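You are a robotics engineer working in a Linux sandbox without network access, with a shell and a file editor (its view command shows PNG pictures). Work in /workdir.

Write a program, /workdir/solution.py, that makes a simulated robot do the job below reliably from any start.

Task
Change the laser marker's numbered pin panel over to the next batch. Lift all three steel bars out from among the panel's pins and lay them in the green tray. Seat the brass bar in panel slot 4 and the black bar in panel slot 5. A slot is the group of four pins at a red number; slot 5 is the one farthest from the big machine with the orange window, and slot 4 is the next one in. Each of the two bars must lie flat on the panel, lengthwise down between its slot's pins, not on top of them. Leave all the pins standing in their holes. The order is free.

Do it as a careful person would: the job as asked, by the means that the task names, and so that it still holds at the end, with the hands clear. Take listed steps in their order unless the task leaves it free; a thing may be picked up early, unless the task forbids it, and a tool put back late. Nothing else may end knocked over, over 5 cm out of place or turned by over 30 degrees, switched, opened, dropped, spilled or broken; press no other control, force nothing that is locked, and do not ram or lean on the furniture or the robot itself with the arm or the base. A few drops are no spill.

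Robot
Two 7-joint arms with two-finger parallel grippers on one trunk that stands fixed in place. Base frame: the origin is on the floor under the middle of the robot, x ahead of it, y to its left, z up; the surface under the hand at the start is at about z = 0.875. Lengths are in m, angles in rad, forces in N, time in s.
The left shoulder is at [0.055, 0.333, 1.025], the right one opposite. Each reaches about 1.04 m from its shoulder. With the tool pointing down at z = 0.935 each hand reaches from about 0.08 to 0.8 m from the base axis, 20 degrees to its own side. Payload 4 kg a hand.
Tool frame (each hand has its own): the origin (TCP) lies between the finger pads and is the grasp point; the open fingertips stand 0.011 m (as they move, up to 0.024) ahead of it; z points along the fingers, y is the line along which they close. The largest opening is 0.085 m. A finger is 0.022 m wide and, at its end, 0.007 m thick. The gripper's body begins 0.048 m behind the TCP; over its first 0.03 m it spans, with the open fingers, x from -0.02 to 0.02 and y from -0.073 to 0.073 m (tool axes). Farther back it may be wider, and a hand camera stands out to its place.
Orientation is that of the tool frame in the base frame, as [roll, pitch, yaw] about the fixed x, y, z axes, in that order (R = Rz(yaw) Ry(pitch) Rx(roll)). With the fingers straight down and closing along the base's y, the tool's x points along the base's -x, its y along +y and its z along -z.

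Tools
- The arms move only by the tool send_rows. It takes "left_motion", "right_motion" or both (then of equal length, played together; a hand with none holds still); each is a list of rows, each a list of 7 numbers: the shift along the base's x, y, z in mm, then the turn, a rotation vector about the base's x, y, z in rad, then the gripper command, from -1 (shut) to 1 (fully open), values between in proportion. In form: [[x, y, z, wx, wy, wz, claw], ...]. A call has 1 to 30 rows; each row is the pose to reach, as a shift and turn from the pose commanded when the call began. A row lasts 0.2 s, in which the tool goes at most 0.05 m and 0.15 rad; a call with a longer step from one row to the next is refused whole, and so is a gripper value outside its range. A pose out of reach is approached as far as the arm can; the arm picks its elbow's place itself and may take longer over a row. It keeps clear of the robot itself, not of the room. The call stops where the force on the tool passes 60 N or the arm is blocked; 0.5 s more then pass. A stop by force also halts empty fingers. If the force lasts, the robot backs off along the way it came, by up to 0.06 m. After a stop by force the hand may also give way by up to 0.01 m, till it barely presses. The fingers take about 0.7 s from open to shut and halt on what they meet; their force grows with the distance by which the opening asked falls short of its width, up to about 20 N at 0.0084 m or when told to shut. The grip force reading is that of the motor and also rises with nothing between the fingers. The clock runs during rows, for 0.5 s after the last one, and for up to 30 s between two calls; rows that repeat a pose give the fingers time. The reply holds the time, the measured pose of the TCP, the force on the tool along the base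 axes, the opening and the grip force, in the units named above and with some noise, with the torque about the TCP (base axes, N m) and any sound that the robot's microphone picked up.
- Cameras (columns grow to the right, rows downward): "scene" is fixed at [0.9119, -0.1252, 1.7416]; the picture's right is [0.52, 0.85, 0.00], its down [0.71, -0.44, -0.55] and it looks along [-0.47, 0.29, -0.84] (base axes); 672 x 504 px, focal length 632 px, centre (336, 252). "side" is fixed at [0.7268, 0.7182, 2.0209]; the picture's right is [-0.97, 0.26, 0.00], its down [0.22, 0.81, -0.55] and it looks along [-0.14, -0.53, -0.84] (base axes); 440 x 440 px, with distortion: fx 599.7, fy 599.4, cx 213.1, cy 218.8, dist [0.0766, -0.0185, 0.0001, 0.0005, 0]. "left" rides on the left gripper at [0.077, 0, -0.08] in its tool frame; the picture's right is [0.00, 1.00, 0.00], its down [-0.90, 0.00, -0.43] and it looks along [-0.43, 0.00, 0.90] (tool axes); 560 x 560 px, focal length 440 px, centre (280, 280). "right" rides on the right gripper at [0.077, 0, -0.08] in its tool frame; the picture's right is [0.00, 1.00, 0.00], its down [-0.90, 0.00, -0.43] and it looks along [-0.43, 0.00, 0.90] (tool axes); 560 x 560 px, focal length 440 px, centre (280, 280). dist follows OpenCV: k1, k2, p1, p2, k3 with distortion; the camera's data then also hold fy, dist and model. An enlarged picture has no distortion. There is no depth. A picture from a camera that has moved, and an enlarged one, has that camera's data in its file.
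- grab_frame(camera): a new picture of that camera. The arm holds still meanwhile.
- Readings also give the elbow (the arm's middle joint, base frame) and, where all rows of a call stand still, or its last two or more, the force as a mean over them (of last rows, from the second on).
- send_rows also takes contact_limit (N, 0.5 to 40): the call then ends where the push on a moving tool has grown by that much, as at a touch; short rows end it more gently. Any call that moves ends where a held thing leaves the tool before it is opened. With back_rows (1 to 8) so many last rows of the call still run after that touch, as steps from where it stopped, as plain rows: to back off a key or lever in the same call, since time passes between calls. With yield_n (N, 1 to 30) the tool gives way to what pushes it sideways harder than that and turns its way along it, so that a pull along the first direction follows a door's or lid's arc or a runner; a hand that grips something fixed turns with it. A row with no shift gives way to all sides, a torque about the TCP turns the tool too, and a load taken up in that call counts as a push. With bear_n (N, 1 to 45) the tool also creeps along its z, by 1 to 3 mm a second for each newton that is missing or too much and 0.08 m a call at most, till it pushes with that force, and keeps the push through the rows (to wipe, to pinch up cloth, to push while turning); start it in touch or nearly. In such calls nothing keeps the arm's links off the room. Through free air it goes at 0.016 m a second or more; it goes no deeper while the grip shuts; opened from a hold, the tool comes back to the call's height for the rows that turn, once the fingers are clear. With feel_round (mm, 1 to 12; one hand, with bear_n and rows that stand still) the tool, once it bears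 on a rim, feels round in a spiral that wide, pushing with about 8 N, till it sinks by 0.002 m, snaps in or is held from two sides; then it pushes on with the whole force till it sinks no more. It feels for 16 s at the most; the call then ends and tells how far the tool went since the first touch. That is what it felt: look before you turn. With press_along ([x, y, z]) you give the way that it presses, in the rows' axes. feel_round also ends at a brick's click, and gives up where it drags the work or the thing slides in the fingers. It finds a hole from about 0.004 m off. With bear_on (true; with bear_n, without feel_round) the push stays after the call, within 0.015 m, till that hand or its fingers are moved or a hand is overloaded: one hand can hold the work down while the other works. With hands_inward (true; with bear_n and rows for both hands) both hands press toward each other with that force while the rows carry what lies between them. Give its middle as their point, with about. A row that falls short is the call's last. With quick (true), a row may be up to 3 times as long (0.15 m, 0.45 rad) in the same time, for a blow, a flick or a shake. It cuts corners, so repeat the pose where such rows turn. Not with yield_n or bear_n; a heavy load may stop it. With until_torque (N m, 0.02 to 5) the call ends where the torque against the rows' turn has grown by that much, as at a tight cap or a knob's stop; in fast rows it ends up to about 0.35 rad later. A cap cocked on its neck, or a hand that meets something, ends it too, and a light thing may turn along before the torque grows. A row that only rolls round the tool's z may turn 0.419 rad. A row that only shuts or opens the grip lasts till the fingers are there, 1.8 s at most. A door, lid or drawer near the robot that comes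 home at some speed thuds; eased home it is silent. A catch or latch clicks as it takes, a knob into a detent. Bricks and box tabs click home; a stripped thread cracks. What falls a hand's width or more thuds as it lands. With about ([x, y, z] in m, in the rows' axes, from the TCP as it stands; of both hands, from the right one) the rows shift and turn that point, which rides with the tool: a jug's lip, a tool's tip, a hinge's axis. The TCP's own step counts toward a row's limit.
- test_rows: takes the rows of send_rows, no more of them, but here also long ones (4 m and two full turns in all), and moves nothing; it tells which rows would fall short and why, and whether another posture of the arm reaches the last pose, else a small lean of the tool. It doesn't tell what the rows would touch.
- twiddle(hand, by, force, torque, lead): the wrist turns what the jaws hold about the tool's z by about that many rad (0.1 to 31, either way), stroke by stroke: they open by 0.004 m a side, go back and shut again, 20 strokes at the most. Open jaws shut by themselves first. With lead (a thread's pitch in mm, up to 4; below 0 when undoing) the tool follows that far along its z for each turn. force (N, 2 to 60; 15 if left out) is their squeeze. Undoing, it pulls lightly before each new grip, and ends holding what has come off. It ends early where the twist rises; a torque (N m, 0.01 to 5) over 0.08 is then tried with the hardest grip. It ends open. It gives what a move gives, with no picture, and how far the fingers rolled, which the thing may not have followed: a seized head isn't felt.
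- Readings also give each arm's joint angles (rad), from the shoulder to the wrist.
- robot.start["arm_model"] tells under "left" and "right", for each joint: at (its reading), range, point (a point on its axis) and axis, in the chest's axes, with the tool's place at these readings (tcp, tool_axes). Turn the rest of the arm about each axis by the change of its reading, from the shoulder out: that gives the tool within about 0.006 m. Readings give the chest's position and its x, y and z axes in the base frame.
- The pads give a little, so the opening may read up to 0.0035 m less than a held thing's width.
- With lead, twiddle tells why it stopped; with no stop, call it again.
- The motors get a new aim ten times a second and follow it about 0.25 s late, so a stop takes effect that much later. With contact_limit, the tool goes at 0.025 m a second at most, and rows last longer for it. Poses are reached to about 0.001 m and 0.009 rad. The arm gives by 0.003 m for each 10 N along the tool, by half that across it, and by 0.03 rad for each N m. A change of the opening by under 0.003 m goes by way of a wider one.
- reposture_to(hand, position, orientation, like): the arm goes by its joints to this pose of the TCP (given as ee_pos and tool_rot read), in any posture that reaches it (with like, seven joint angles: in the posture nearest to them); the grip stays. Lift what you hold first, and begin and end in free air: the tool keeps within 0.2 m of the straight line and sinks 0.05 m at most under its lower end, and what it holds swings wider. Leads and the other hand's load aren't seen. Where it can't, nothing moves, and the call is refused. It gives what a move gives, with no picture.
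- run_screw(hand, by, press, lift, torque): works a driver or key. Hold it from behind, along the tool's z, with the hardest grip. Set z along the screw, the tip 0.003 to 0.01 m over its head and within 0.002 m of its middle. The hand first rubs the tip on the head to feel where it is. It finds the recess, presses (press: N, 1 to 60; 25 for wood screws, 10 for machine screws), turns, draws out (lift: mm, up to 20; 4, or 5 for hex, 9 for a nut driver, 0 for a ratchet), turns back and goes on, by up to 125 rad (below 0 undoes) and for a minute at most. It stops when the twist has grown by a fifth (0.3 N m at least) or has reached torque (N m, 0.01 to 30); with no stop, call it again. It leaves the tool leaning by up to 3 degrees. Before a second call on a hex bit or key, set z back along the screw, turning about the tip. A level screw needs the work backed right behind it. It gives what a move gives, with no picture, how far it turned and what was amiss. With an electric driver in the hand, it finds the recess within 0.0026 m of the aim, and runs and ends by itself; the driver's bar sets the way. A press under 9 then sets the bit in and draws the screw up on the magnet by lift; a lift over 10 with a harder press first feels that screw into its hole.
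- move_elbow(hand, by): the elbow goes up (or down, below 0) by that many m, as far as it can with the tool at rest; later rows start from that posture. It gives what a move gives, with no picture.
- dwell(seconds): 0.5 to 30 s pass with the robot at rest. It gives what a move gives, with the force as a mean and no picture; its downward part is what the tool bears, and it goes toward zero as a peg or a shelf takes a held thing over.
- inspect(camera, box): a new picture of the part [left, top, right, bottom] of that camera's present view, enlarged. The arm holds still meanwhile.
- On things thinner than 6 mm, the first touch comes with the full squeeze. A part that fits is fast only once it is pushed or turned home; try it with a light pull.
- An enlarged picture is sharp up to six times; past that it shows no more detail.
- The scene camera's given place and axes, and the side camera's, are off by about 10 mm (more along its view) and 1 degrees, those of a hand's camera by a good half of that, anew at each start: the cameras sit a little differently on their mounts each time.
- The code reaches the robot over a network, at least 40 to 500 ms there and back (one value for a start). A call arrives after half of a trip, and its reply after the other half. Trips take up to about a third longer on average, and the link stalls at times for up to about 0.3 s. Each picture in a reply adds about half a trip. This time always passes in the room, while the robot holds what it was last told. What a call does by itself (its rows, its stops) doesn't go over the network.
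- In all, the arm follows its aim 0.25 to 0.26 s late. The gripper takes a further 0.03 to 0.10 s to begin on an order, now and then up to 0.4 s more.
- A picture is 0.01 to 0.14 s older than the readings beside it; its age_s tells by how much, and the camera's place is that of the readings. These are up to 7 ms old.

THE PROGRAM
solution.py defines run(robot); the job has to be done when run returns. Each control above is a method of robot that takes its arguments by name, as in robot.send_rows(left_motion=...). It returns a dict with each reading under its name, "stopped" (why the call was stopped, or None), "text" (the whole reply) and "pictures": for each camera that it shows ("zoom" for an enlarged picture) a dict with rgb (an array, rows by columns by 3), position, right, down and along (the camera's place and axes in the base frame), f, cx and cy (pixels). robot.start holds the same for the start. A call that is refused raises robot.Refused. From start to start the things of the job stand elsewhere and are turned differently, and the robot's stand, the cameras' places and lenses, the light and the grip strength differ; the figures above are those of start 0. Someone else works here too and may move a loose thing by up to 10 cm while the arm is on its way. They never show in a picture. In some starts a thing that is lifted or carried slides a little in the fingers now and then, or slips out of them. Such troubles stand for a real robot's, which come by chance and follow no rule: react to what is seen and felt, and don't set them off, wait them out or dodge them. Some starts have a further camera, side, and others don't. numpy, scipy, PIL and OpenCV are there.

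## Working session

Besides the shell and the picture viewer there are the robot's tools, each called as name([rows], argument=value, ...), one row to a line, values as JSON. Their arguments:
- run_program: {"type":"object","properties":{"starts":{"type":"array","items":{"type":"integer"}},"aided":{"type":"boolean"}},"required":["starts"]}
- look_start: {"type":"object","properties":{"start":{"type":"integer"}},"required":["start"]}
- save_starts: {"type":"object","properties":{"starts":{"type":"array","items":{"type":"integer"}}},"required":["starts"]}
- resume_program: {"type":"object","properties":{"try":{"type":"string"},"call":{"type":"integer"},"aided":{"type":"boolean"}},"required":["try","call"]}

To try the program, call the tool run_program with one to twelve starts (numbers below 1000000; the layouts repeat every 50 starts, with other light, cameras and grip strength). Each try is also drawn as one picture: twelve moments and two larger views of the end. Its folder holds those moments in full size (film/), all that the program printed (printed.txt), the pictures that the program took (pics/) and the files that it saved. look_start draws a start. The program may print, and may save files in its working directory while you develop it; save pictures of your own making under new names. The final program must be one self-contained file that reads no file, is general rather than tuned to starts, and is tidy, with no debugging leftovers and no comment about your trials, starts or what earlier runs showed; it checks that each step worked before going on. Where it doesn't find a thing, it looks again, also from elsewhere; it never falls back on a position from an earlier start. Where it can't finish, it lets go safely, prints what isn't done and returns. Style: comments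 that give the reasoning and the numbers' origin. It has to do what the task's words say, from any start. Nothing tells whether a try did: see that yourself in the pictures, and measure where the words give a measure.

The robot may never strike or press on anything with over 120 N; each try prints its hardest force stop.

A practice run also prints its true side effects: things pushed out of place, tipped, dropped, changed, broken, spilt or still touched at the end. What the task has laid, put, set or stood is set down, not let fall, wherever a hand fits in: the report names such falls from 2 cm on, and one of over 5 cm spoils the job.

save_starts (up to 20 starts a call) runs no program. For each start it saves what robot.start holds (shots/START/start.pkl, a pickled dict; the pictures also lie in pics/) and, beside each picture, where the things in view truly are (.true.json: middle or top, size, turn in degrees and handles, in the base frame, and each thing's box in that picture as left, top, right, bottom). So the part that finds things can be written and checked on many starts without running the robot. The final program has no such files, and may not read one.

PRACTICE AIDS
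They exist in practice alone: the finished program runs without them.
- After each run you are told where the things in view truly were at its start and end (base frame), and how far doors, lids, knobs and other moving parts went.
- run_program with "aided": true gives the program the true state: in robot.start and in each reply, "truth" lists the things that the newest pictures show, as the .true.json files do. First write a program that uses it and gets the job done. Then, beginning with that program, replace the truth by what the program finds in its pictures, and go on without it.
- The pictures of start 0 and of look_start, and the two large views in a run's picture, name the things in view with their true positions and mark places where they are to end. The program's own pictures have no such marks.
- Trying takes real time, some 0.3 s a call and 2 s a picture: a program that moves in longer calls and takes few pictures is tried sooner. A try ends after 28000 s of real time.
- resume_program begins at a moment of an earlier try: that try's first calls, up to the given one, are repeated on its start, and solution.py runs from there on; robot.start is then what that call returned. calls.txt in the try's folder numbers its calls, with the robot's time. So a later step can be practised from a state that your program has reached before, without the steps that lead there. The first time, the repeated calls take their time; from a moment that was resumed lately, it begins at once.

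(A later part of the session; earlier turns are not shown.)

run_program(starts=[32,82,63,65,67,68,71,74], aided=false)

```text
start 32: the program ran to its end; ended at 380 s after 156 calls; force stops 0; side effects: none; picture: runs/018_start32/film.png
truly, at the start (base frame, m): steel bar middle [0.725, 0.179, 0.965], turned 135.0 degrees; done tray top [0.424, -0.139, 0.88], turned 59.0 degrees; brass bar middle [0.509, 0.014, 0.878], turned 135.0 degrees; panel slot 4 top [0.722, 0.176, 0.962], turned 135.0 degrees; black aluminium bar middle [0.582, -0.042, 0.88], turned -165.0 degrees; panel slot 5 top [0.672, 0.227, 0.962], turned 135.0 degrees; steel bar middle [0.773, 0.126, 0.965], turned 135.0 degrees; steel bar middle [0.823, 0.075, 0.965], turned 135.0 degrees; marked-parts tray middle [0.424, -0.139, 0.882], turned 59.0 degrees; locating pin middle [0.646, 0.216, 0.963], turned 135.0 degrees; locating pin middle [0.661, 0.201, 0.963], turned 135.0 degrees; locating pin middle [0.683, 0.253, 0.963], turned 135.0 degrees; locating pin middle [0.698, 0.238, 0.963], turned 135.0 degrees; locating pin middle [0.696, 0.165, 0.963], turned 135.0 degrees; locating pin middle [0.711, 0.15, 0.963], turned 135.0 degrees; parts scale middle [0.53, 0.573, 0.884], turned 135.0 degrees
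truly, at the end (base frame, m): steel bar middle [0.457, -0.087, 0.884], turned 59.0 degrees; done tray top [0.426, -0.137, 0.88], turned 59.0 degrees; brass bar middle [0.722, 0.177, 0.965], turned 135.0 degrees; panel slot 4 top [0.722, 0.176, 0.962], turned 135.0 degrees; black aluminium bar middle [0.672, 0.227, 0.965], turned 135.0 degrees; panel slot 5 top [0.672, 0.227, 0.962], turned 135.0 degrees; steel bar middle [0.426, -0.138, 0.883], turned -137.0 degrees; steel bar middle [0.401, -0.177, 0.883], turned -136.0 degrees; marked-parts tray middle [0.426, -0.137, 0.882], turned 59.0 degrees; degreaser spray trigger middle [0.233, 0.806, 1.1], turned to -0.0 degrees (shut 0.0, open 20.0); gauge lever middle [0.356, 0.753, 1.07], turned to -0.0 degrees (shut 0.0, open 30.0); degreaser spray middle [0.251, 0.774, 1.01], turned -60.0 degrees; thickness gauge middle [0.375, 0.7, 0.98], turned 135.0 degrees; station three button flap middle [0.613, -0.494, 0.893], turned to -0.0 degrees (shut 0.0, open 115.0); glass cleaner spray middle [0.191, 0.884, 1.01], turned -75.0 degrees; station three start button middle [0.618, -0.499, 0.891], slid to -0.0 (shut 0.0, open 0.004)
truly, parts that move: degreaser spray trigger turns from 0 (shut) to 20 (open) degrees: -0 at the start, -0 to -0 on the way, -0 at the end; gauge lever turns from 0 (shut) to 30 (open) degrees: -0 at the start, -0 to -0 on the way, -0 at the end; station three button flap turns from 0 (shut) to 115 (open) degrees: -0 at the start, -0 to -0 on the way, -0 at the end; station three start button slides from 0 (shut) to 4 (open) mm: -0 at the start, -0 to -0 on the way, -0 at the end; station two button flap turns from 0 (shut) to 115 (open) degrees: -0 at the start, -0 to -0 on the way, -0 at the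 end; station two start button slides from 0 (shut) to 4 (open) mm: -0 at the start, -0 to -0 on the way, -0 at the end
Setback: stopped in row 11 (right hand): the held thing left the tool; the commanded pose is now the measured one
The panel is changed over.

start 82: the program ran to its end; ended at 283 s after 120 calls; force stops 0; side effects: none; picture: runs/018_start82/film.png
truly, at the start (base frame, m): steel bar middle [0.725, 0.179, 0.965], turned 135.0 degrees; done tray top [0.424, -0.139, 0.88], turned 59.0 degrees; brass bar middle [0.509, 0.014, 0.878], turned 135.0 degrees; panel slot 4 top [0.722, 0.176, 0.962], turned 135.0 degrees; black aluminium bar middle [0.582, -0.042, 0.88], turned -165.0 degrees; panel slot 5 top [0.672, 0.227, 0.962], turned 135.0 degrees; steel bar middle [0.773, 0.126, 0.965], turned 135.0 degrees; steel bar middle [0.823, 0.075, 0.965], turned 135.0 degrees; marked-parts tray middle [0.424, -0.139, 0.882], turned 59.0 degrees; locating pin middle [0.646, 0.216, 0.963], turned 135.0 degrees; locating pin middle [0.661, 0.201, 0.963], turned 135.0 degrees; locating pin middle [0.683, 0.253, 0.963], turned 135.0 degrees; locating pin middle [0.698, 0.238, 0.963], turned 135.0 degrees; locating pin middle [0.696, 0.165, 0.963], turned 135.0 degrees; locating pin middle [0.711, 0.15, 0.963], turned 135.0 degrees; locating pin middle [0.733, 0.202, 0.963], turned 135.0 degrees
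truly, at the end (base frame, m): steel bar middle [0.453, -0.09, 0.884], turned 59.0 degrees; done tray top [0.424, -0.139, 0.88], turned 59.0 degrees; brass bar middle [0.723, 0.177, 0.965], turned 135.0 degrees; panel slot 4 top [0.722, 0.176, 0.962], turned 135.0 degrees; black aluminium bar middle [0.671, 0.229, 0.965], turned 135.0 degrees; panel slot 5 top [0.672, 0.227, 0.962], turned 135.0 degrees; steel bar middle [0.414, -0.152, 0.883], turned -136.0 degrees; steel bar middle [0.391, -0.191, 0.883], turned -137.0 degrees; marked-parts tray middle [0.424, -0.139, 0.882], turned 59.0 degrees; gauge lever middle [0.356, 0.753, 1.07], turned to -0.0 degrees (shut 0.0, open 30.0); gauge plunger middle [0.392, 0.717, 1.012], slid to -0.0 (shut 0.0, open 0.014); degreaser spray middle [0.251, 0.774, 1.01], turned -60.0 degrees; thickness gauge middle [0.375, 0.7, 0.98], turned 135.0 degrees; glass cleaner spray middle [0.191, 0.884, 1.01], turned -75.0 degrees
truly, parts that move: gauge lever turns from 0 (shut) to 30 (open) degrees: -0 at the start, -0 to -0 on the way, -0 at the end; gauge plunger slides from 0 (shut) to 14 (open) mm: -0 at the start, -0 to -0 on the way, -0 at the end
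The panel is changed over.

start 63: the program ran to its end; ended at 281 s after 114 calls; force stops 0; side effects: none; picture: runs/018_start63/film.png
truly, at the start (base frame, m): steel bar middle [0.725, 0.179, 0.965], turned 135.0 degrees; done tray top [0.37, -0.045, 0.879], turned -155.0 degrees; brass bar middle [0.509, 0.014, 0.878], turned 135.0 degrees; panel slot 4 top [0.722, 0.176, 0.962], turned 135.0 degrees; black aluminium bar middle [0.585, -0.076, 0.88], turned 67.0 degrees; panel slot 5 top [0.672, 0.227, 0.962], turned 135.0 degrees; steel bar middle [0.773, 0.126, 0.965], turned 135.0 degrees; steel bar middle [0.823, 0.075, 0.965], turned 135.0 degrees; marked-parts tray middle [0.37, -0.045, 0.881], turned -155.0 degrees; locating pin middle [0.646, 0.216, 0.963], turned 135.0 degrees; locating pin middle [0.661, 0.201, 0.963], turned 135.0 degrees; locating pin middle [0.683, 0.253, 0.963], turned 135.0 degrees; locating pin middle [0.696, 0.165, 0.963], turned 135.0 degrees
truly, at the end (base frame, m): steel bar middle [0.425, -0.021, 0.882], turned -156.0 degrees; done tray top [0.37, -0.045, 0.879], turned -155.0 degrees; brass bar middle [0.723, 0.176, 0.965], turned 135.0 degrees; panel slot 4 top [0.722, 0.176, 0.962], turned 135.0 degrees; black aluminium bar middle [0.672, 0.227, 0.965], turned 135.0 degrees; panel slot 5 top [0.672, 0.227, 0.962], turned 135.0 degrees; steel bar middle [0.329, -0.065, 0.882], turned -141.0 degrees; steel bar middle [0.37, -0.045, 0.882], turned -156.0 degrees; gauge lever middle [0.356, 0.753, 1.07], turned to -0.0 degrees (shut 0.0, open 30.0); gauge plunger middle [0.392, 0.717, 1.012], slid to -0.0 (shut 0.0, open 0.014); marked-parts tray middle [0.37, -0.045, 0.881], turned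 -155.0 degrees; degreaser spray middle [0.251, 0.774, 1.01], turned -60.0 degrees; thickness gauge middle [0.375, 0.7, 0.98], turned 135.0 degrees; glass cleaner spray middle [0.191, 0.884, 1.01], turned -75.0 degrees; station three button flap middle [0.613, -0.494, 0.893], turned to -0.0 degrees (shut 0.0, open 115.0); station three start button middle [0.618, -0.499, 0.891], slid to -0.0 (shut 0.0, open 0.004)
truly, parts that move: gauge lever turns from 0 (shut) to 30 (open) degrees: -0 at the start, -0 to -0 on the way, -0 at the end; gauge plunger slides from 0 (shut) to 14 (open) mm: -0 at the start, -0 to -0 on the way, -0 at the end; station three button flap turns from 0 (shut) to 115 (open) degrees: -0 at the start, -0 to -0 on the way, -0 at the end; station three start button slides from 0 (shut) to 4 (open) mm: -0 at the start, -0 to -0 on the way, -0 at the end
The panel is changed over.

start 65: the program ran to its end; ended at 317 s after 129 calls; force stops 0; side effects: none; picture: runs/018_start65/film.png
truly, at the start (base frame, m): steel bar middle [0.725, 0.179, 0.965], turned 135.0 degrees; done tray top [0.517, -0.224, 0.88], turned 42.0 degrees; brass bar middle [0.509, 0.014, 0.878], turned 135.0 degrees; panel slot 4 top [0.722, 0.176, 0.962], turned 135.0 degrees; black aluminium bar middle [0.582, -0.046, 0.88], turned 97.0 degrees; panel slot 5 top [0.672, 0.227, 0.962], turned 135.0 degrees; steel bar middle [0.773, 0.126, 0.965], turned 135.0 degrees; steel bar middle [0.823, 0.075, 0.965], turned 135.0 degrees; marked-parts tray middle [0.517, -0.224, 0.882], turned 42.0 degrees; locating pin middle [0.646, 0.216, 0.963], turned 135.0 degrees; locating pin middle [0.661, 0.201, 0.963], turned 135.0 degrees; locating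 pin middle [0.683, 0.253, 0.963], turned 135.0 degrees; locating pin middle [0.696, 0.165, 0.963], turned 135.0 degrees
truly, at the end (base frame, m): steel bar middle [0.475, -0.267, 0.883], turned -138.0 degrees; done tray top [0.517, -0.224, 0.88], turned 42.0 degrees; brass bar middle [0.723, 0.177, 0.965], turned 135.0 degrees; panel slot 4 top [0.722, 0.176, 0.962], turned 135.0 degrees; black aluminium bar middle [0.672, 0.228, 0.965], turned 135.0 degrees; panel slot 5 top [0.672, 0.227, 0.962], turned 135.0 degrees; steel bar middle [0.564, -0.186, 0.884], turned -138.0 degrees; steel bar middle [0.53, -0.216, 0.884], turned -138.0 degrees; marked-parts tray middle [0.517, -0.224, 0.882], turned 42.0 degrees; gauge lever middle [0.356, 0.753, 1.07], turned to -0.0 degrees (shut 0.0, open 30.0); gauge plunger middle [0.392, 0.717, 1.012], slid to -0.0 (shut 0.0, open 0.014); degreaser spray middle [0.251, 0.774, 1.01], turned -60.0 degrees; thickness gauge middle [0.375, 0.7, 0.98], turned 135.0 degrees; station three button flap middle [0.613, -0.494, 0.893], turned to -0.0 degrees (shut 0.0, open 115.0); glass cleaner spray middle [0.191, 0.884, 1.01], turned -75.0 degrees; station three start button middle [0.618, -0.499, 0.891], slid to -0.0 (shut 0.0, open 0.004)
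truly, parts that move: gauge lever turns from 0 (shut) to 30 (open) degrees: -0 at the start, -0 to -0 on the way, -0 at the end; gauge plunger slides from 0 (shut) to 14 (open) mm: -0 at the start, -0 to -0 on the way, -0 at the end; station three button flap turns from 0 (shut) to 115 (open) degrees: -0 at the start, -0 to -0 on the way, -0 at the end; station three start button slides from 0 (shut) to 4 (open) mm: -0 at the start, -0 to -0 on the way, -0 at the end; station two button flap turns from 0 (shut) to 115 (open) degrees: -0 at the start, -0 to -0 on the way, -0 at the end; station two start button slides from 0 (shut) to 4 (open) mm: -0 at the start, -0 to -0 on the way, -0 at the end
The panel is changed over.

start 67: the program ran to its end; ended at 435 s after 202 calls; force stops 0; side effects: none; picture: runs/018_start67/film.png
truly, at the start (base frame, m): steel bar middle [0.69, 0.215, 0.965], turned 135.0 degrees; done tray top [0.358, -0.045, 0.88], turned -42.0 degrees; brass bar middle [0.474, 0.049, 0.878], turned 135.0 degrees; panel slot 4 top [0.687, 0.212, 0.962], turned 135.0 degrees; black aluminium bar middle [0.544, -0.021, 0.88], turned 135.0 degrees; panel slot 5 top [0.636, 0.262, 0.962], turned 135.0 degrees; steel bar middle [0.737, 0.161, 0.965], turned 135.0 degrees; steel bar middle [0.788, 0.111, 0.965], turned 135.0 degrees; locating pin middle [0.61, 0.251, 0.963], turned 135.0 degrees; marked-parts tray middle [0.358, -0.045, 0.882], turned -42.0 degrees; locating pin middle [0.625, 0.236, 0.963], turned 135.0 degrees; locating pin middle [0.647, 0.288, 0.963], turned 135.0 degrees; locating pin middle [0.662, 0.273, 0.963], turned 135.0 degrees; locating pin middle [0.661, 0.201, 0.963], turned 135.0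 degrees; locating pin middle [0.676, 0.186, 0.963], turned 135.0 degrees; locating pin middle [0.698, 0.238, 0.963], turned 135.0 degrees
truly, at the end (base frame, m): steel bar middle [0.396, -0.067, 0.884], turned -162.0 degrees; done tray top [0.358, -0.045, 0.88], turned -42.0 degrees; brass bar middle [0.687, 0.212, 0.965], turned 135.0 degrees; panel slot 4 top [0.687, 0.212, 0.962], turned 135.0 degrees; black aluminium bar middle [0.635, 0.263, 0.965], turned 135.0 degrees; panel slot 5 top [0.636, 0.262, 0.962], turned 135.0 degrees; steel bar middle [0.347, -0.057, 0.883], turned -132.0 degrees; steel bar middle [0.337, -0.002, 0.883], turned -147.0 degrees; gauge lever middle [0.321, 0.788, 1.07], turned to -0.0 degrees (shut 0.0, open 30.0); marked-parts tray middle [0.358, -0.045, 0.882], turned -42.0 degrees; gauge plunger middle [0.356, 0.752, 1.012], slid to -0.0 (shut 0.0, open 0.014); degreaser spray middle [0.216, 0.81, 1.01], turned -60.0 degrees; thickness gauge middle [0.339, 0.735, 0.98], turned 135.0 degrees; station three button flap middle [0.577, -0.459, 0.893], turned to -0.0 degrees (shut 0.0, open 115.0); station three start button middle [0.583, -0.464, 0.891], slid to -0.0 (shut 0.0, open 0.004); station two button flap middle [0.754, -0.282, 0.893], turned to -0.0 degrees (shut 0.0, open 115.0)
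truly, parts that move: gauge lever turns from 0 (shut) to 30 (open) degrees: -0 at the start, -0 to -0 on the way, -0 at the end; gauge plunger slides from 0 (shut) to 14 (open) mm: -0 at the start, -0 to -0 on the way, -0 at the end; station three button flap turns from 0 (shut) to 115 (open) degrees: -0 at the start, -0 to -0 on the way, -0 at the end; station three start button slides from 0 (shut) to 4 (open) mm: -0 at the start, -0 to -0 on the way, -0 at the end; station two button flap turns from 0 (shut) to 115 (open) degrees: -0 at the start, -0 to -0 on the way, -0 at the end; station two start button slides from 0 (shut) to 4 (open) mm: -0 at the start, -0 to -0 on the way, -0 at the end
Setback: out of reach
Setback: out of reach
Setback: out of reach
Setback: out of reach
Setback: out of reach
Setback: out of reach
Setback: out of reach
Setback: out of reach
Setback: out of reach
Setback: out of reach
Setback: out of reach
Setback: stopped in row 9 (right hand): the held thing left the tool; the commanded pose is now the measured one
Setback: stopped in row 9 (right hand): the held thing left the tool; the commanded pose is now the measured one
The panel is changed over.

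start 68: the program ran to its end; ended at 248 s after 109 calls; force stops 0; side effects: none; picture: runs/018_start68/film.png
truly, at the start (base frame, m): steel bar middle [0.69, 0.215, 0.965], turned 135.0 degrees; done tray top [0.46, -0.155, 0.881], turned 174.0 degrees; brass bar middle [0.474, 0.049, 0.878], turned 135.0 degrees; panel slot 4 top [0.687, 0.212, 0.962], turned 135.0 degrees; black aluminium bar middle [0.527, -0.019, 0.88], turned -93.0 degrees; panel slot 5 top [0.636, 0.262, 0.962], turned 135.0 degrees; steel bar middle [0.737, 0.161, 0.965], turned 135.0 degrees; steel bar middle [0.788, 0.111, 0.965], turned 135.0 degrees; locating pin middle [0.61, 0.251, 0.963], turned 135.0 degrees; locating pin middle [0.625, 0.236, 0.963], turned 135.0 degrees; marked-parts tray middle [0.46, -0.155, 0.883], turned 174.0 degrees; locating pin middle [0.647, 0.288, 0.963], turned 135.0 degrees; locating pin middle [0.661, 0.201, 0.963], turned 135.0 degrees; locating pin middle [0.662, 0.273, 0.963], turned 135.0 degrees; locating pin middle [0.676, 0.186, 0.963], turned 135.0 degrees; locating pin middle [0.698, 0.238, 0.963], turned 135.0 degrees
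truly, at the end (base frame, m): steel bar middle [0.447, -0.156, 0.883], turned -171.0 degrees; done tray top [0.46, -0.155, 0.881], turned 174.0 degrees; brass bar middle [0.687, 0.21, 0.965], turned 135.0 degrees; panel slot 4 top [0.687, 0.212, 0.962], turned 135.0 degrees; black aluminium bar middle [0.636, 0.264, 0.965], turned -45.0 degrees; panel slot 5 top [0.636, 0.262, 0.962], turned 135.0 degrees; steel bar middle [0.4, -0.152, 0.883], turned -171.0 degrees; steel bar middle [0.49, -0.162, 0.884], turned 174.0 degrees; marked-parts tray middle [0.46, -0.155, 0.883], turned 174.0 degrees; gauge lever middle [0.321, 0.788, 1.07], turned to -0.0 degrees (shut 0.0, open 30.0); gauge plunger middle [0.356, 0.752, 1.012], slid to -0.0 (shut 0.0, open 0.014); degreaser spray middle [0.216, 0.81, 1.01], turned -60.0 degrees; thickness gauge middle [0.339, 0.735, 0.98], turned 135.0 degrees; station two button flap middle [0.754, -0.282, 0.893], turned to -0.0 degrees (shut 0.0, open 115.0); parts scale middle [0.495, 0.608, 0.884], turned 135.0 degrees; glass cleaner spray middle [0.156, 0.919, 1.01], turned -75.0 degrees
truly, parts that move: gauge lever turns from 0 (shut) to 30 (open) degrees: -0 at the start, -0 to -0 on the way, -0 at the end; gauge plunger slides from 0 (shut) to 14 (open) mm: -0 at the start, -0 to -0 on the way, -0 at the end; station two button flap turns from 0 (shut) to 115 (open) degrees: -0 at the start, -0 to -0 on the way, -0 at the end; station two start button slides from 0 (shut) to 4 (open) mm: -0 at the start, -0 to -0 on the way, -0 at the end
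The panel is changed over.

start 71: the program ran to its end; ended at 420 s after 166 calls; force stops 0; side effects: none; picture: runs/018_start71/film.png
truly, at the start (base frame, m): steel bar middle [0.69, 0.215, 0.965], turned 135.0 degrees; done tray top [0.435, -0.113, 0.881], turned 128.0 degrees; brass bar middle [0.474, 0.049, 0.878], turned 135.0 degrees; panel slot 4 top [0.687, 0.212, 0.962], turned 135.0 degrees; black aluminium bar middle [0.532, -0.051, 0.88], turned -13.0 degrees; panel slot 5 top [0.636, 0.262, 0.962], turned 135.0 degrees; steel bar middle [0.737, 0.161, 0.965], turned 135.0 degrees; steel bar middle [0.788, 0.111, 0.965], turned 135.0 degrees; locating pin middle [0.61, 0.251, 0.963], turned 135.0 degrees; marked-parts tray middle [0.435, -0.113, 0.883], turned 128.0 degrees; locating pin middle [0.625, 0.236, 0.963], turned 135.0 degrees; locating pin middle [0.647, 0.288, 0.963], turned 135.0 degrees; locating pin middle [0.662, 0.273, 0.963], turned 135.0 degrees; locating pin middle [0.661, 0.201, 0.963], turned 135.0 degrees; locating pin middle [0.676, 0.186, 0.963], turned 135.0 degrees; locating pin middle [0.698, 0.238, 0.963], turned 135.0 degrees
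truly, at the end (base frame, m): steel bar middle [0.423, -0.125, 0.883], turned -143.0 degrees; done tray top [0.435, -0.113, 0.881], turned 128.0 degrees; brass bar middle [0.689, 0.213, 0.965], turned -45.0 degrees; panel slot 4 top [0.687, 0.212, 0.962], turned 135.0 degrees; black aluminium bar middle [0.637, 0.263, 0.965], turned -45.0 degrees; panel slot 5 top [0.636, 0.262, 0.962], turned 135.0 degrees; steel bar middle [0.414, -0.071, 0.884], turned 52.0 degrees; steel bar middle [0.466, -0.15, 0.884], turned 174.0 degrees; marked-parts tray middle [0.435, -0.113, 0.883], turned 128.0 degrees; thickness gauge middle [0.339, 0.735, 0.98], turned 135.0 degrees; station two button flap middle [0.754, -0.282, 0.893], turned to -0.0 degrees (shut 0.0, open 115.0); glass cleaner spray middle [0.156, 0.919, 1.01], turned -75.0 degrees; parts scale middle [0.495, 0.608, 0.884], turned 135.0 degrees; station two start button middle [0.759, -0.287, 0.891], slid to -0.0 (shut 0.0, open 0.004)
truly, parts that move: station two button flap turns from 0 (shut) to 115 (open) degrees: -0 at the start, -0 to -0 on the way, -0 at the end; station two start button slides from 0 (shut) to 4 (open) mm: -0 at the start, -0 to -0 on the way, -0 at the end
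Setback: stopped in row 11 (right hand): the held thing left the tool; the commanded pose is now the measured one
Setback: stopped in row 8 (right hand): the held thing left the tool; the commanded pose is now the measured one
The panel is changed over.

start 74: the program ran to its end; ended at 270 s after 111 calls; force stops 0; side effects: none; picture: runs/018_start74/film.png
truly, at the start (base frame, m): steel bar middle [0.69, 0.215, 0.965], turned 135.0 degrees; done tray top [0.454, -0.168, 0.88], turned -82.0 degrees; brass bar middle [0.474, 0.049, 0.878], turned 135.0 degrees; panel slot 4 top [0.687, 0.212, 0.962], turned 135.0 degrees; black aluminium bar middle [0.544, -0.021, 0.88], turned 135.0 degrees; panel slot 5 top [0.636, 0.262, 0.962], turned 135.0 degrees; steel bar middle [0.737, 0.161, 0.965], turned 135.0 degrees; steel bar middle [0.788, 0.111, 0.965], turned 135.0 degrees; locating pin middle [0.61, 0.251, 0.963], turned 135.0 degrees; marked-parts tray middle [0.454, -0.168, 0.882], turned -82.0 degrees; locating pin middle [0.625, 0.236, 0.963], turned 135.0 degrees; locating pin middle [0.647, 0.288, 0.963], turned 135.0 degrees; locating pin middle [0.662, 0.273, 0.963], turned 135.0 degrees; locating pin middle [0.661, 0.201, 0.963], turned 135.0 degrees; locating pin middle [0.676, 0.186, 0.963], turned 135.0 degrees; locating pin middle [0.698, 0.238, 0.963], turned 135.0 degrees
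truly, at the end (base frame, m): steel bar middle [0.468, -0.152, 0.884], turned 173.0 degrees; done tray top [0.454, -0.168, 0.88], turned -82.0 degrees; brass bar middle [0.688, 0.211, 0.965], turned 135.0 degrees; panel slot 4 top [0.687, 0.212, 0.962], turned 135.0 degrees; black aluminium bar middle [0.637, 0.263, 0.965], turned 135.0 degrees; panel slot 5 top [0.636, 0.262, 0.962], turned 135.0 degrees; steel bar middle [0.43, -0.142, 0.884], turned -157.0 degrees; steel bar middle [0.457, -0.213, 0.883], turned -143.0 degrees; marked-parts tray middle [0.454, -0.168, 0.882], turned -82.0 degrees; gauge lever middle [0.321, 0.788, 1.07], turned to -0.0 degrees (shut 0.0, open 30.0); gauge plunger middle [0.356, 0.752, 1.012], slid to -0.0 (shut 0.0, open 0.014); degreaser spray middle [0.216, 0.81, 1.01], turned -60.0 degrees; thickness gauge middle [0.339, 0.735, 0.98], turned 135.0 degrees; station three button flap middle [0.577, -0.459, 0.893], turned to -0.0 degrees (shut 0.0, open 115.0); station three start button middle [0.583, -0.464, 0.891], slid to -0.0 (shut 0.0, open 0.004); glass cleaner spray middle [0.156, 0.919, 1.01], turned -75.0 degrees
truly, parts that move: gauge lever turns from 0 (shut) to 30 (open) degrees: -0 at the start, -0 to -0 on the way, -0 at the end; gauge plunger slides from 0 (shut) to 14 (open) mm: -0 at the start, -0 to -0 on the way, -0 at the end; station three button flap turns from 0 (shut) to 115 (open) degrees: -0 at the start, -0 to -0 on the way, -0 at the end; station three start button slides from 0 (shut) to 4 (open) mm: -0 at the start, -0 to -0 on the way, -0 at the end; station two button flap turns from 0 (shut) to 115 (open) degrees: -0 at the start, -0 to -0 on the way, -0 at the end; station two start button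 slides from 0 (shut) to 4 (open) mm: -0 at the start, -0 to -0 on the way, -0 at the end
The panel is changed over.
```

```bash
cd /workdir && grep -n "" runs/018_start67/trace.txt | cut -c1-260 | sed -n 1,135p | grep -v " pic "
```

```text
1:1 3.6 send0 [0.3838, -0.0487, 1.2013] h-180.0 l0.0 op0.0852 g0.0 F[0.3, -0.6, 0.3] j[0.7, 0.3, 0.0, 0.9, 0.0, 1.9, 2.4] 
2:2 5.4 send24 [0.401, -0.0392, 1.2061] h159.6 l6.3 op0.0852 g0.0 F[-0.1, 0.6, -0.5] j[0.5, 0.4, -0.3, 0.7, 0.0, 2.0, 2.0] right hand out of reach, approached as far as the arm canrow 4 (row 4: joint 6 at its end (1 is at the shoulder); short by 0.007 m and 0.
3:# find_panel RAISED Setback('out of reach')
4:3 6.2 send21 [0.4037, -0.0383, 1.2079] h157.3 l6.9 op0.0852 g0.0 F[-0.1, 0.0, 0.5] j[0.5, 0.5, -0.4, 0.7, 0.1, 2.1, 1.9] right hand out of reach, approached as far as the arm canrow 1 (row 1: joint 6 at its end (1 is at the shoulder); short by 0.006 m and 0.
5:# find_panel RAISED Setback('out of reach')
6:4 7.0 send21 [0.4059, -0.0378, 1.2078] h155.3 l7.3 op0.0852 g0.0 F[-0.1, 0.0, 0.3] j[0.5, 0.5, -0.4, 0.7, 0.0, 2.1, 1.9] right hand out of reach, approached as far as the arm canrow 1 (row 1: joint 6 at its end (1 is at the shoulder); short by 0.006 m and 0.
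7:# find_panel RAISED Setback('out of reach')
8:5 7.8 send20 [0.4069, -0.0371, 1.2071] h153.3 l8.0 op0.0852 g0.1 F[1.1, 0.4, -0.1] j[0.5, 0.5, -0.4, 0.7, 0.0, 2.1, 1.9] right hand out of reach, approached as far as the arm canrow 1 (row 1: joint 6 at its end (1 is at the shoulder); short by 0.006 m and 0.
9:# find_panel RAISED Setback('out of reach')
10:6 8.6 send20 [0.4094, -0.0368, 1.2089] h150.8 l8.7 op0.0852 g0.0 F[-0.4, -0.4, -0.4] j[0.4, 0.5, -0.4, 0.7, 0.1, 2.1, 1.8] right hand out of reach, approached as far as the arm canrow 1 (row 1: joint 6 at its end (1 is at the shoulder); short by 0.006 m and
11:# find_panel RAISED Setback('out of reach')
12:7 9.3 send20 [0.4104, -0.0361, 1.2085] h148.7 l9.2 op0.0852 g0.0 F[-0.1, 0.0, 0.7] j[0.4, 0.5, -0.4, 0.7, 0.0, 2.1, 1.8] right hand out of reach, approached as far as the arm canrow 1 (row 1: joint 6 at its end (1 is at the shoulder); short by 0.006 m and 0
13:# find_panel RAISED Setback('out of reach')
14:8 10.2 send19 [0.4132, -0.0342, 1.2086] h146.0 l10.1 op0.0852 g0.2 F[-0.1, -0.4, -1.2] j[0.4, 0.5, -0.5, 0.6, 0.1, 2.1, 1.7] right hand out of reach, approached as far as the arm canrow 1 (row 1: joint 6 at its end (1 is at the shoulder); short by 0.006 m a
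15:# find_panel RAISED Setback('out of reach')
16:9 10.9 send19 [0.4148, -0.0336, 1.2104] h143.6 l10.7 op0.0852 g0.0 F[0.6, -0.2, -0.1] j[0.4, 0.5, -0.5, 0.6, 0.0, 2.0, 1.7] right hand out of reach, approached as far as the arm canrow 1 (row 1: joint 6 at its end (1 is at the shoulder); short by 0.006 m an
17:# find_panel RAISED Setback('out of reach')
18:10 11.8 send19 [0.4171, -0.0325, 1.2121] h141.2 l11.5 op0.0852 g0.1 F[-0.1, 0.5, 0.0] j[0.4, 0.5, -0.6, 0.6, 0.1, 2.1, 1.6] right hand out of reach, approached as far as the arm canrow 1 (row 1: joint 6 at its end (1 is at the shoulder); short by 0.005 m an
19:# find_panel RAISED Setback('out of reach')
20:11 12.6 send18 [0.4208, -0.0323, 1.2144] h137.5 l12.9 op0.0852 g0.0 F[0.3, -0.7, 0.2] j[0.3, 0.5, -0.6, 0.6, 0.1, 2.0, 1.6] right hand out of reach, approached as far as the arm canrow 1 (row 1: joint 6 at its end (1 is at the shoulder); short by 0.005 m an
21:# find_panel RAISED Setback('out of reach')
22:12 13.3 send18 [0.4241, -0.0301, 1.2149] h134.6 l13.9 op0.0852 g0.0 F[0.2, -0.2, 0.4] j[0.3, 0.5, -0.6, 0.6, 0.1, 2.1, 1.5] right hand out of reach, approached as far as the arm canrow 1 (row 1: joint 6 at its end (1 is at the shoulder); short by 0.005 m an
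23:# find_panel RAISED Setback('out of reach')
24:13 17.4 send17 [0.5089, 0.0216, 1.2396] h38.0 l45.0 op0.0852 g0.2 F[0.9, 0.2, -0.4] j[0.2, 0.1, -0.5, 1.4, 0.1, 0.9, -0.1] 
26:15 20.9 send13 [0.6777, 0.0236, 1.0364] h80.8 l49.9 op0.0852 g0.0 F[-0.1, -0.2, 0.0] j[-0.1, 0.9, -0.8, 1.1, -0.3, 1.0, 1.2] 
28:17 25.1 send15 [0.5664, 0.0954, 1.0378] h1.1 l50.1 op0.0852 g0.1 F[0.2, -0.7, 0.3] j[1.7, 0.7, 1.2, 1.5, -0.1, 0.6, -0.8] 
30:19 28.3 send12 [0.6378, 0.0642, 0.9991] h45.8 l14.7 op0.0852 g0.0 F[0.0, -1.1, 0.7] j[0.7, 0.8, 0.4, 0.7, -0.4, 1.4, 0.3] 
32:21 30.7 send8 [0.7308, 0.0183, 1.015] h45.9 l46.2 op0.0852 g0.0 F[-0.3, -0.3, -0.1] j[0.4, 0.6, 0.1, 1.3, -0.8, 0.6, 1.0] 
34:23 33.5 send10 [0.5874, 0.1552, 1.0171] h46.2 l46.2 op0.0852 g0.0 F[-0.2, 0.2, 0.2] j[0.9, 0.5, 0.3, 1.5, -0.6, 0.4, 0.6] 
36:# find_panel [[0.0027, 0.0009, 0.0032, -0.0102, 0.0022, 0.0143] F([0.7382, 0.1618, 0.9623],45.0)] -> None
37:25 36.5 send10 [0.7671, 0.1389, 1.0342] h45.2 l41.8 op0.0852 g0.0 F[0.9, 0.2, -0.2] j[0.6, 0.9, 0.3, 0.7, -0.5, 0.9, 0.5] 
39:27 40.2 send8 [0.6669, 0.2405, 1.0362] h45.2 l41.8 op0.0852 g0.0 F[-0.6, -0.5, 0.0] j[0.9, 0.8, 0.4, 0.8, -0.5, 0.8, 0.3] 
41:29 45.8 send16 [0.5054, -0.0672, 1.1209] h44.9 l25.1 op0.0852 g0.0 F[0.4, 1.3, -0.3] j[0.8, 0.2, 0.5, 1.4, -0.3, 1.1, 0.5] 
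42:30 47.0 send3 [0.5093, -0.069, 1.12] h44.9 l25.1 op0.0852 g0.1 F[-0.7, -0.8, -0.4] j[0.8, 0.2, 0.5, 1.4, -0.3, 1.1, 0.5] 
44:32 53.3 send9 [0.4013, -0.1748, 1.1209] h44.9 l25.1 op0.0852 g0.0 F[0.0, 0.2, 1.4] j[0.8, -0.2, 0.5, 1.8, -0.1, 1.1, 0.5] 
46:# survey tray F([0.3572, -0.0442, 0.8753],138.0)[blackF([0.5446, -0.0208, 0.8773],45.0)r0.54 brassF([0.4738, 0.0485, 0.8773],45.0)r0.49 steelF([0.6901, 0.2141, 0.9623],45.0)r0.42 steelF([0.7877, 0.1109, 0.9623],45.0)r0.40 steelF([0.7375, 0.1611, 0.9623],45.
47:34 test every row is in reach
48:# choose_plan [steelF([0.6901, 0.2141, 0.9623],45.0)r0.42] -> [G(t0 a0 l46 o0.028) F([0.3967, -0.0676, 0.8803],468.0) True]
49:35 63.3 send21 [0.6924, 0.2149, 0.9935] h45.1 l45.7 op0.0852 g0.0 F[-0.8, 0.2, -0.1] j[0.8, 0.8, 0.3, 1.1, -0.6, 0.6, 0.5] 
50:36 64.3 send2 [0.6932, 0.2141, 0.9945] h45.2 l46.2 op0.028 g0.1 F[0.1, 0.5, 0.1] j[0.8, 0.8, 0.3, 1.1, -0.6, 0.6, 0.5] 
52:# measure_bar [V F([0.6901, 0.2141, 0.9623],45.0)] -> F([0.6904, 0.2144, 0.9623],45.0)
53:38 69.9 send23 [0.6899, 0.214, 0.9619] h45.2 l45.7 op0.028 g0.1 F[-0.1, 0.4, 0.2] j[0.8, 0.8, 0.3, 1.1, -0.6, 0.5, 0.5] stopped in row 21 (right hand): the force on the tool changed by as much as was asked; the commanded pose now 
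54:# lower [P([0.6905, 0.2146, 0.9619],45.0,46)] -> -0.0000
55:39 71.2 send2 [0.6899, 0.2142, 0.9624] h45.2 l45.7 op0.0129 g32.1 F[0.1, -0.7, 2.2] j[0.8, 0.8, 0.3, 1.1, -0.6, 0.5, 0.5] 
56:40 73.4 send8 [0.6897, 0.2146, 0.9769] h45.1 l45.8 op0.0129 g32.1 F[-0.8, -0.3, -0.6] j[0.8, 0.8, 0.3, 1.1, -0.6, 0.5, 0.5] 
57:# pick [steelF([0.6901, 0.2141, 0.9623],45.0)r0.42 G(t0 a0 l46 o0.028)] -> True
58:41 78.9 send24 [0.3971, -0.0676, 0.9098] h108.0 l46.0 op0.0129 g31.9 F[-0.2, 0.8, 0.0] j[-0.6, 0.8, -1.1, 1.9, -0.1, 0.8, 1.6] 
60:43 83.0 send21 [0.3961, -0.0671, 0.8825] h108.1 l45.7 op0.0129 g32.1 F[0.2, 0.4, 0.7] j[-0.6, 0.9, -1.1, 1.9, -0.1, 0.7, 1.6] stopped in row 17 (right hand): the force on the tool changed by as much as was asked; the commanded pose now 
61:# lower [P([0.3967, -0.0675, 0.8803],108.0,46)] -> 0.0021
62:44 84.0 send2 [0.3961, -0.0671, 0.8825] h108.1 l45.7 op0.0199 g0.1 F[-0.2, 0.1, -0.2] j[-0.6, 0.9, -1.1, 1.9, -0.1, 0.7, 1.6] 
63:# let_go [] -> steelF([0.3962, -0.0672, 0.8825],108.1)r0.42
64:45 86.2 send8 [0.3965, -0.0676, 0.9073] h108.1 l45.7 op0.0199 g0.1 F[-0.2, -0.1, -0.5] j[-0.6, 0.8, -1.1, 1.9, -0.1, 0.8, 1.6] 
66:# measure_bar [V F([0.3962, -0.0672, 0.8825],108.1)] -> F([0.3971, -0.0667, 0.8825],108.1)
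67:# see_lying [F([0.3962, -0.0672, 0.8825],108.1) 0.0070 0.1047] -> F([0.3971, -0.0667, 0.8825],108.1)
68:47 test every row is in reach
69:# choose_plan [steelF([0.7877, 0.1109, 0.9623],45.0)r0.40] -> [G(t0 a0 l46 o0.028) F([0.3358, -0.0008, 0.8803],483.0) True]
70:48 93.4 send21 [0.7876, 0.1132, 0.9952] h45.0 l46.4 op0.0199 g0.1 F[0.2, -0.2, -0.6] j[0.3, 0.9, -0.3, 0.9, -0.1, 0.6, 0.4] 
71:49 94.6 send2 [0.7876, 0.1117, 0.9948] h45.0 l46.4 op0.0283 g0.1 F[-0.4, 1.1, -0.8] j[0.3, 0.9, -0.3, 0.9, -0.1, 0.6, 0.4] 
73:# measure_bar [V F([0.7877, 0.1109, 0.9623],45.0)] -> F([0.789, 0.1104, 0.9623],45.0)
74:51 100.5 send23 [0.7897, 0.1098, 0.9618] h44.9 l46.2 op0.0283 g0.2 F[-0.8, 0.2, 0.4] j[0.3, 0.9, -0.3, 1.0, -0.1, 0.5, 0.4] stopped in row 21 (right hand): the force on the tool changed by as much as was asked; the commanded pose now 
75:# lower [P([0.7891, 0.1105, 0.9619],45.0,46)] -> -0.0001
76:52 101.7 send2 [0.7894, 0.1101, 0.9622] h45.0 l46.2 op0.013 g31.9 F[-0.9, -0.1, 0.6] j[0.3, 0.9, -0.3, 1.0, -0.1, 0.5, 0.4] 
77:53 103.9 send8 [0.7885, 0.1095, 0.9765] h45.1 l46.1 op0.013 g31.5 F[0.4, 0.1, -0.5] j[0.3, 0.9, -0.3, 0.9, -0.1, 0.6, 0.4] 
78:# pick [steelF([0.7877, 0.1109, 0.9623],45.0)r0.40 G(t0 a0 l46 o0.028)] -> True
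79:54 109.4 send24 [0.3353, 0.0014, 0.9091] h122.8 l45.6 op0.013 g32.1 F[0.3, 0.2, -0.5] j[-0.4, 1.0, -1.3, 1.9, 0.2, 0.8, 1.3] 
80:55 110.4 send2 [0.3366, -0.0014, 0.9088] h123.2 l46.1 op0.013 g31.7 F[0.3, -0.1, -0.2] j[-0.4, 1.0, -1.3, 1.8, 0.2, 0.8, 1.4] 
82:57 114.8 send20 [0.3365, -0.0015, 0.8793] h123.2 l45.9 op0.013 g31.8 F[0.0, 0.4, 0.8] j[-0.4, 1.1, -1.3, 1.9, 0.3, 0.8, 1.4] stopped in row 18 (right hand): the force on the tool changed by as much as was asked; the commanded pose now 
83:# lower [P([0.3357, -0.0006, 0.8803],123.0,46)] -> -0.0010
84:58 115.8 send2 [0.3364, -0.0017, 0.8796] h123.2 l46.1 op0.02 g0.1 F[1.3, -1.0, 0.6] j[-0.4, 1.1, -1.3, 1.9, 0.3, 0.8, 1.4] 
85:# let_go [] -> steelF([0.3365, -0.0018, 0.8796],123.2)r0.40
86:59 118.0 send8 [0.3357, -0.0009, 0.9044] h123.1 l46.0 op0.02 g0.0 F[0.0, 0.0, -0.2] j[-0.4, 1.0, -1.3, 1.9, 0.2, 0.8, 1.4] 
88:# measure_bar [V F([0.3365, -0.0018, 0.8796],123.2)] -> F([0.3376, -0.0017, 0.8796],123.2)
89:# see_lying [F([0.3365, -0.0018, 0.8796],123.2) 0.0070 0.1047] -> F([0.3376, -0.0017, 0.8796],123.2)
90:61 test every row is in reach
91:# choose_plan [steelF([0.7375, 0.1611, 0.9623],45.0)r0.37] -> [G(t0 a0 l46 o0.028) F([0.3563, -0.0676, 0.8803],138.0) True]
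92:62 125.0 send21 [0.7375, 0.1615, 0.9952] h45.2 l45.8 op0.02 g0.1 F[0.2, 0.1, 1.1] j[0.4, 0.8, -0.3, 1.0, 0.2, 0.5, 0.1] 
93:63 126.0 send2 [0.7379, 0.1601, 0.9943] h45.2 l45.8 op0.028 g0.1 F[0.7, 0.2, -0.2] j[0.4, 0.8, -0.3, 1.0, 0.2, 0.5, 0.1] 
95:# measure_bar [V F([0.7375, 0.1611, 0.9623],45.0)] -> F([0.7382, 0.1611, 0.9623],45.0)
96:65 131.9 send22 [0.7379, 0.1618, 0.9619] h45.2 l46.4 op0.028 g0.1 F[-0.4, 0.0, 1.1] j[0.4, 0.9, -0.3, 1.1, 0.2, 0.4, 0.1] stopped in row 20 (right hand): the force on the tool changed by as much as was asked; the commanded pose now 
97:# lower [P([0.7383, 0.1612, 0.9619],45.0,46)] -> -0.0000
98:66 133.4 send2 [0.7383, 0.1617, 0.9623] h45.2 l46.3 op0.0129 g32.6 F[1.1, 0.3, 0.8] j[0.4, 0.9, -0.3, 1.1, 0.2, 0.4, 0.1] 
99:67 135.6 send8 [0.738, 0.1618, 0.9764] h44.9 l46.2 op0.0129 g31.8 F[-0.2, 0.2, -0.9] j[0.4, 0.8, -0.3, 1.0, 0.2, 0.5, 0.1] 
100:# pick [steelF([0.7375, 0.1611, 0.9623],45.0)r0.37 G(t0 a0 l46 o0.028)] -> True
101:68 138.0 send24 [0.6475, 0.0044, 0.996] h44.6 l46.6 op0.0 g25.9 F[0.6, -1.8, 0.1] j[-0.0, 0.5, -0.6, 1.7, 0.1, 0.2, 0.3] stopped in row 9 (right hand): the held thing left the tool; the commanded pose is now the measured one
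102:69 139.0 send2 [0.647, 0.0062, 0.9952] h44.8 l46.4 op0.0282 g0.1 F[-0.4, -0.6, 0.0] j[-0.0, 0.5, -0.6, 1.7, 0.1, 0.2, 0.3] 
103:70 140.2 send3 [0.6469, 0.0063, 0.9951] h44.8 l46.3 op0.0282 g0.1 F[-0.6, -0.8, 0.2] j[-0.0, 0.5, -0.6, 1.7, 0.1, 0.3, 0.3] 
104:71 143.0 send11 [0.5076, -0.0683, 1.1223] h44.8 l25.2 op0.0282 g0.0 F[0.2, -0.2, -0.5] j[-0.0, 0.2, -0.6, 1.4, 0.0, 1.1, 0.2] 
105:72 143.9 send2 [0.5085, -0.069, 1.1208] h44.8 l25.3 op0.0851 g0.1 F[0.1, 0.1, 0.2] j[-0.0, 0.2, -0.6, 1.4, 0.0, 1.1, 0.2] 
106:73 147.5 repo0 [0.5092, -0.0691, 1.1198] h44.8 l25.1 op0.0851 g0.0 F[0.3, 0.7, -0.2] j[0.8, 0.2, 0.5, 1.4, -0.3, 1.1, 0.5] 
107:74 151.1 send15 [0.7665, 0.139, 1.0355] h45.0 l42.0 op0.0851 g0.0 F[-0.2, 0.4, 0.7] j[0.6, 0.9, 0.4, 0.7, -0.6, 0.9, 0.5] 
109:76 155.1 send8 [0.667, 0.2405, 1.0361] h45.2 l42.1 op0.0851 g0.0 F[0.1, -0.3, -0.3] j[0.9, 0.8, 0.4, 0.9, -0.5, 0.8, 0.3] 
111:78 160.7 send16 [0.5072, -0.0671, 1.1204] h45.0 l25.0 op0.0851 g0.1 F[0.1, 0.7, -0.6] j[0.9, 0.2, 0.5, 1.4, -0.3, 1.2, 0.5] 
113:80 167.2 send9 [0.4026, -0.1752, 1.1213] h45.1 l25.0 op0.0851 g0.2 F[-0.4, 0.3, 0.5] j[0.8, -0.2, 0.5, 1.8, -0.1, 1.1, 0.5] 
115:82 172.8 send10 [0.3871, -0.0348, 1.0133] h44.7 l20.0 op0.0851 g0.1 F[0.3, -0.3, -0.4] j[1.0, 0.1, 0.3, 1.8, -0.1, 0.9, 0.1] 
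117:84 178.4 send7 [0.4645, -0.1107, 1.0124] h45.2 l20.0 op0.0851 g0.0 F[-0.2, -0.2, 0.4] j[0.8, 0.2, 0.4, 1.8, -0.3, 0.9, 0.6] 
119:86 183.8 send7 [0.5428, -0.189, 1.0132] h45.2 l20.0 op0.0851 g0.0 F[0.3, -1.1, 0.1] j[0.5, 0.3, 0.5, 1.6, -0.4, 1.0, 0.9] 
121:88 190.0 send11 [0.4508, 0.0298, 1.0149] h44.8 l19.9 op0.0851 g0.0 F[-1.5, 0.5, 0.3] j[1.0, 0.3, 0.4, 1.6, -0.2, 0.9, 0.2] 
123:90 195.9 send7 [0.5285, -0.0487, 1.014] h45.1 l19.9 op0.0851 g0.0 F[0.5, 0.5, -0.3] j[0.8, 0.4, 0.4, 1.5, -0.3, 1.0, 0.5] 
125:92 201.4 send7 [0.6044, -0.1279, 1.0149] h45.1 l20.2 op0.0851 g0.2 F[0.2, 0.4, 0.2] j[0.5, 0.5, 0.4, 1.4, -0.4, 1.1, 0.8] 
127:94 207.5 send12 [0.5299, 0.1085, 1.0377] h45.0 l24.7 op0.0851 g0.0 F[0.3, -0.5, 0.3] j[1.0, 0.5, 0.4, 1.2, -0.3, 1.0, 0.2] 
129:96 211.1 send7 [0.607, 0.0307, 1.041] h45.1 l25.0 op0.0851 g0.1 F[-0.2, 0.4, 0.4] j[0.7, 0.5, 0.4, 1.2, -0.4, 1.1, 0.5] 
131:98 214.4 send7 [0.6855, -0.0471, 1.0411] h45.0 l25.2 op0.0851 g0.1 F[0.2, 0.0, -0.2] j[0.5, 0.6, 0.4, 1.0, -0.5, 1.2, 0.6] 
133:# survey tray F([0.3572, -0.0442, 0.8753],138.0)[blackF([0.5453, -0.0215, 0.8773],45.0)r0.61 brassF([0.4745, 0.0478, 0.8773],45.0)r0.53 steelF([0.3374, -0.0018, 0.8803],125.0)r0.51 steelF([0.3961, -0.0661, 0.8803],110.0)r0.50 steelF([0.7093, 0.0819, 0.9623
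134:100 test every row is in reach
135:# choose_plan [steelF([0.7093, 0.0819, 0.9623],220.0)r0.33] -> [G(t180 a0 l46 o0.028) F([0.3452, -0.0576, 0.8803],318.0) True]
```

save_starts(starts=[100,101,102,103,104,105,106,107,108,109,110,111,112,113,114,115,116,117,118,119])

```text
shots/100: start.pkl, pics/000_scene.true.json, pics/000_right.true.json, pics/000_left.true.json, pics/000_side.true.json
shots/101: start.pkl, pics/000_scene.true.json, pics/000_right.true.json, pics/000_left.true.json, pics/000_side.true.json
shots/102: start.pkl, pics/000_scene.true.json, pics/000_right.true.json, pics/000_left.true.json, pics/000_side.true.json
shots/103: start.pkl, pics/000_scene.true.json, pics/000_right.true.json, pics/000_left.true.json, pics/000_side.true.json
shots/104: start.pkl, pics/000_scene.true.json, pics/000_right.true.json, pics/000_left.true.json, pics/000_side.true.json
shots/105: start.pkl, pics/000_scene.true.json, pics/000_right.true.json, pics/000_left.true.json, pics/000_side.true.json
shots/106: start.pkl, pics/000_scene.true.json, pics/000_right.true.json, pics/000_left.true.json, pics/000_side.true.json
shots/107: start.pkl, pics/000_scene.true.json, pics/000_right.true.json, pics/000_left.true.json, pics/000_side.true.json
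shots/108: start.pkl, pics/000_scene.true.json, pics/000_right.true.json, pics/000_left.true.json, pics/000_side.true.json
shots/109: start.pkl, pics/000_scene.true.json, pics/000_right.true.json, pics/000_left.true.json, pics/000_side.true.json
shots/110: start.pkl, pics/000_scene.true.json, pics/000_right.true.json, pics/000_left.true.json, pics/000_side.true.json
shots/111: start.pkl, pics/000_scene.true.json, pics/000_right.true.json, pics/000_left.true.json, pics/000_side.true.json
shots/112: start.pkl, pics/000_scene.true.json, pics/000_right.true.json, pics/000_left.true.json, pics/000_side.true.json
shots/113: start.pkl, pics/000_scene.true.json, pics/000_right.true.json, pics/000_left.true.json, pics/000_side.true.json
shots/114: start.pkl, pics/000_scene.true.json, pics/000_right.true.json, pics/000_left.true.json, pics/000_side.true.json
shots/115: start.pkl, pics/000_scene.true.json, pics/000_right.true.json, pics/000_left.true.json, pics/000_side.true.json
shots/116: start.pkl, pics/000_scene.true.json, pics/000_right.true.json, pics/000_left.true.json, pics/000_side.true.json
shots/117: start.pkl, pics/000_scene.true.json, pics/000_right.true.json, pics/000_left.true.json, pics/000_side.true.json
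shots/118: start.pkl, pics/000_scene.true.json, pics/000_right.true.json, pics/000_left.true.json, pics/000_side.true.json
shots/119: start.pkl, pics/000_scene.true.json, pics/000_right.true.json, pics/000_left.true.json, pics/000_side.true.json
```

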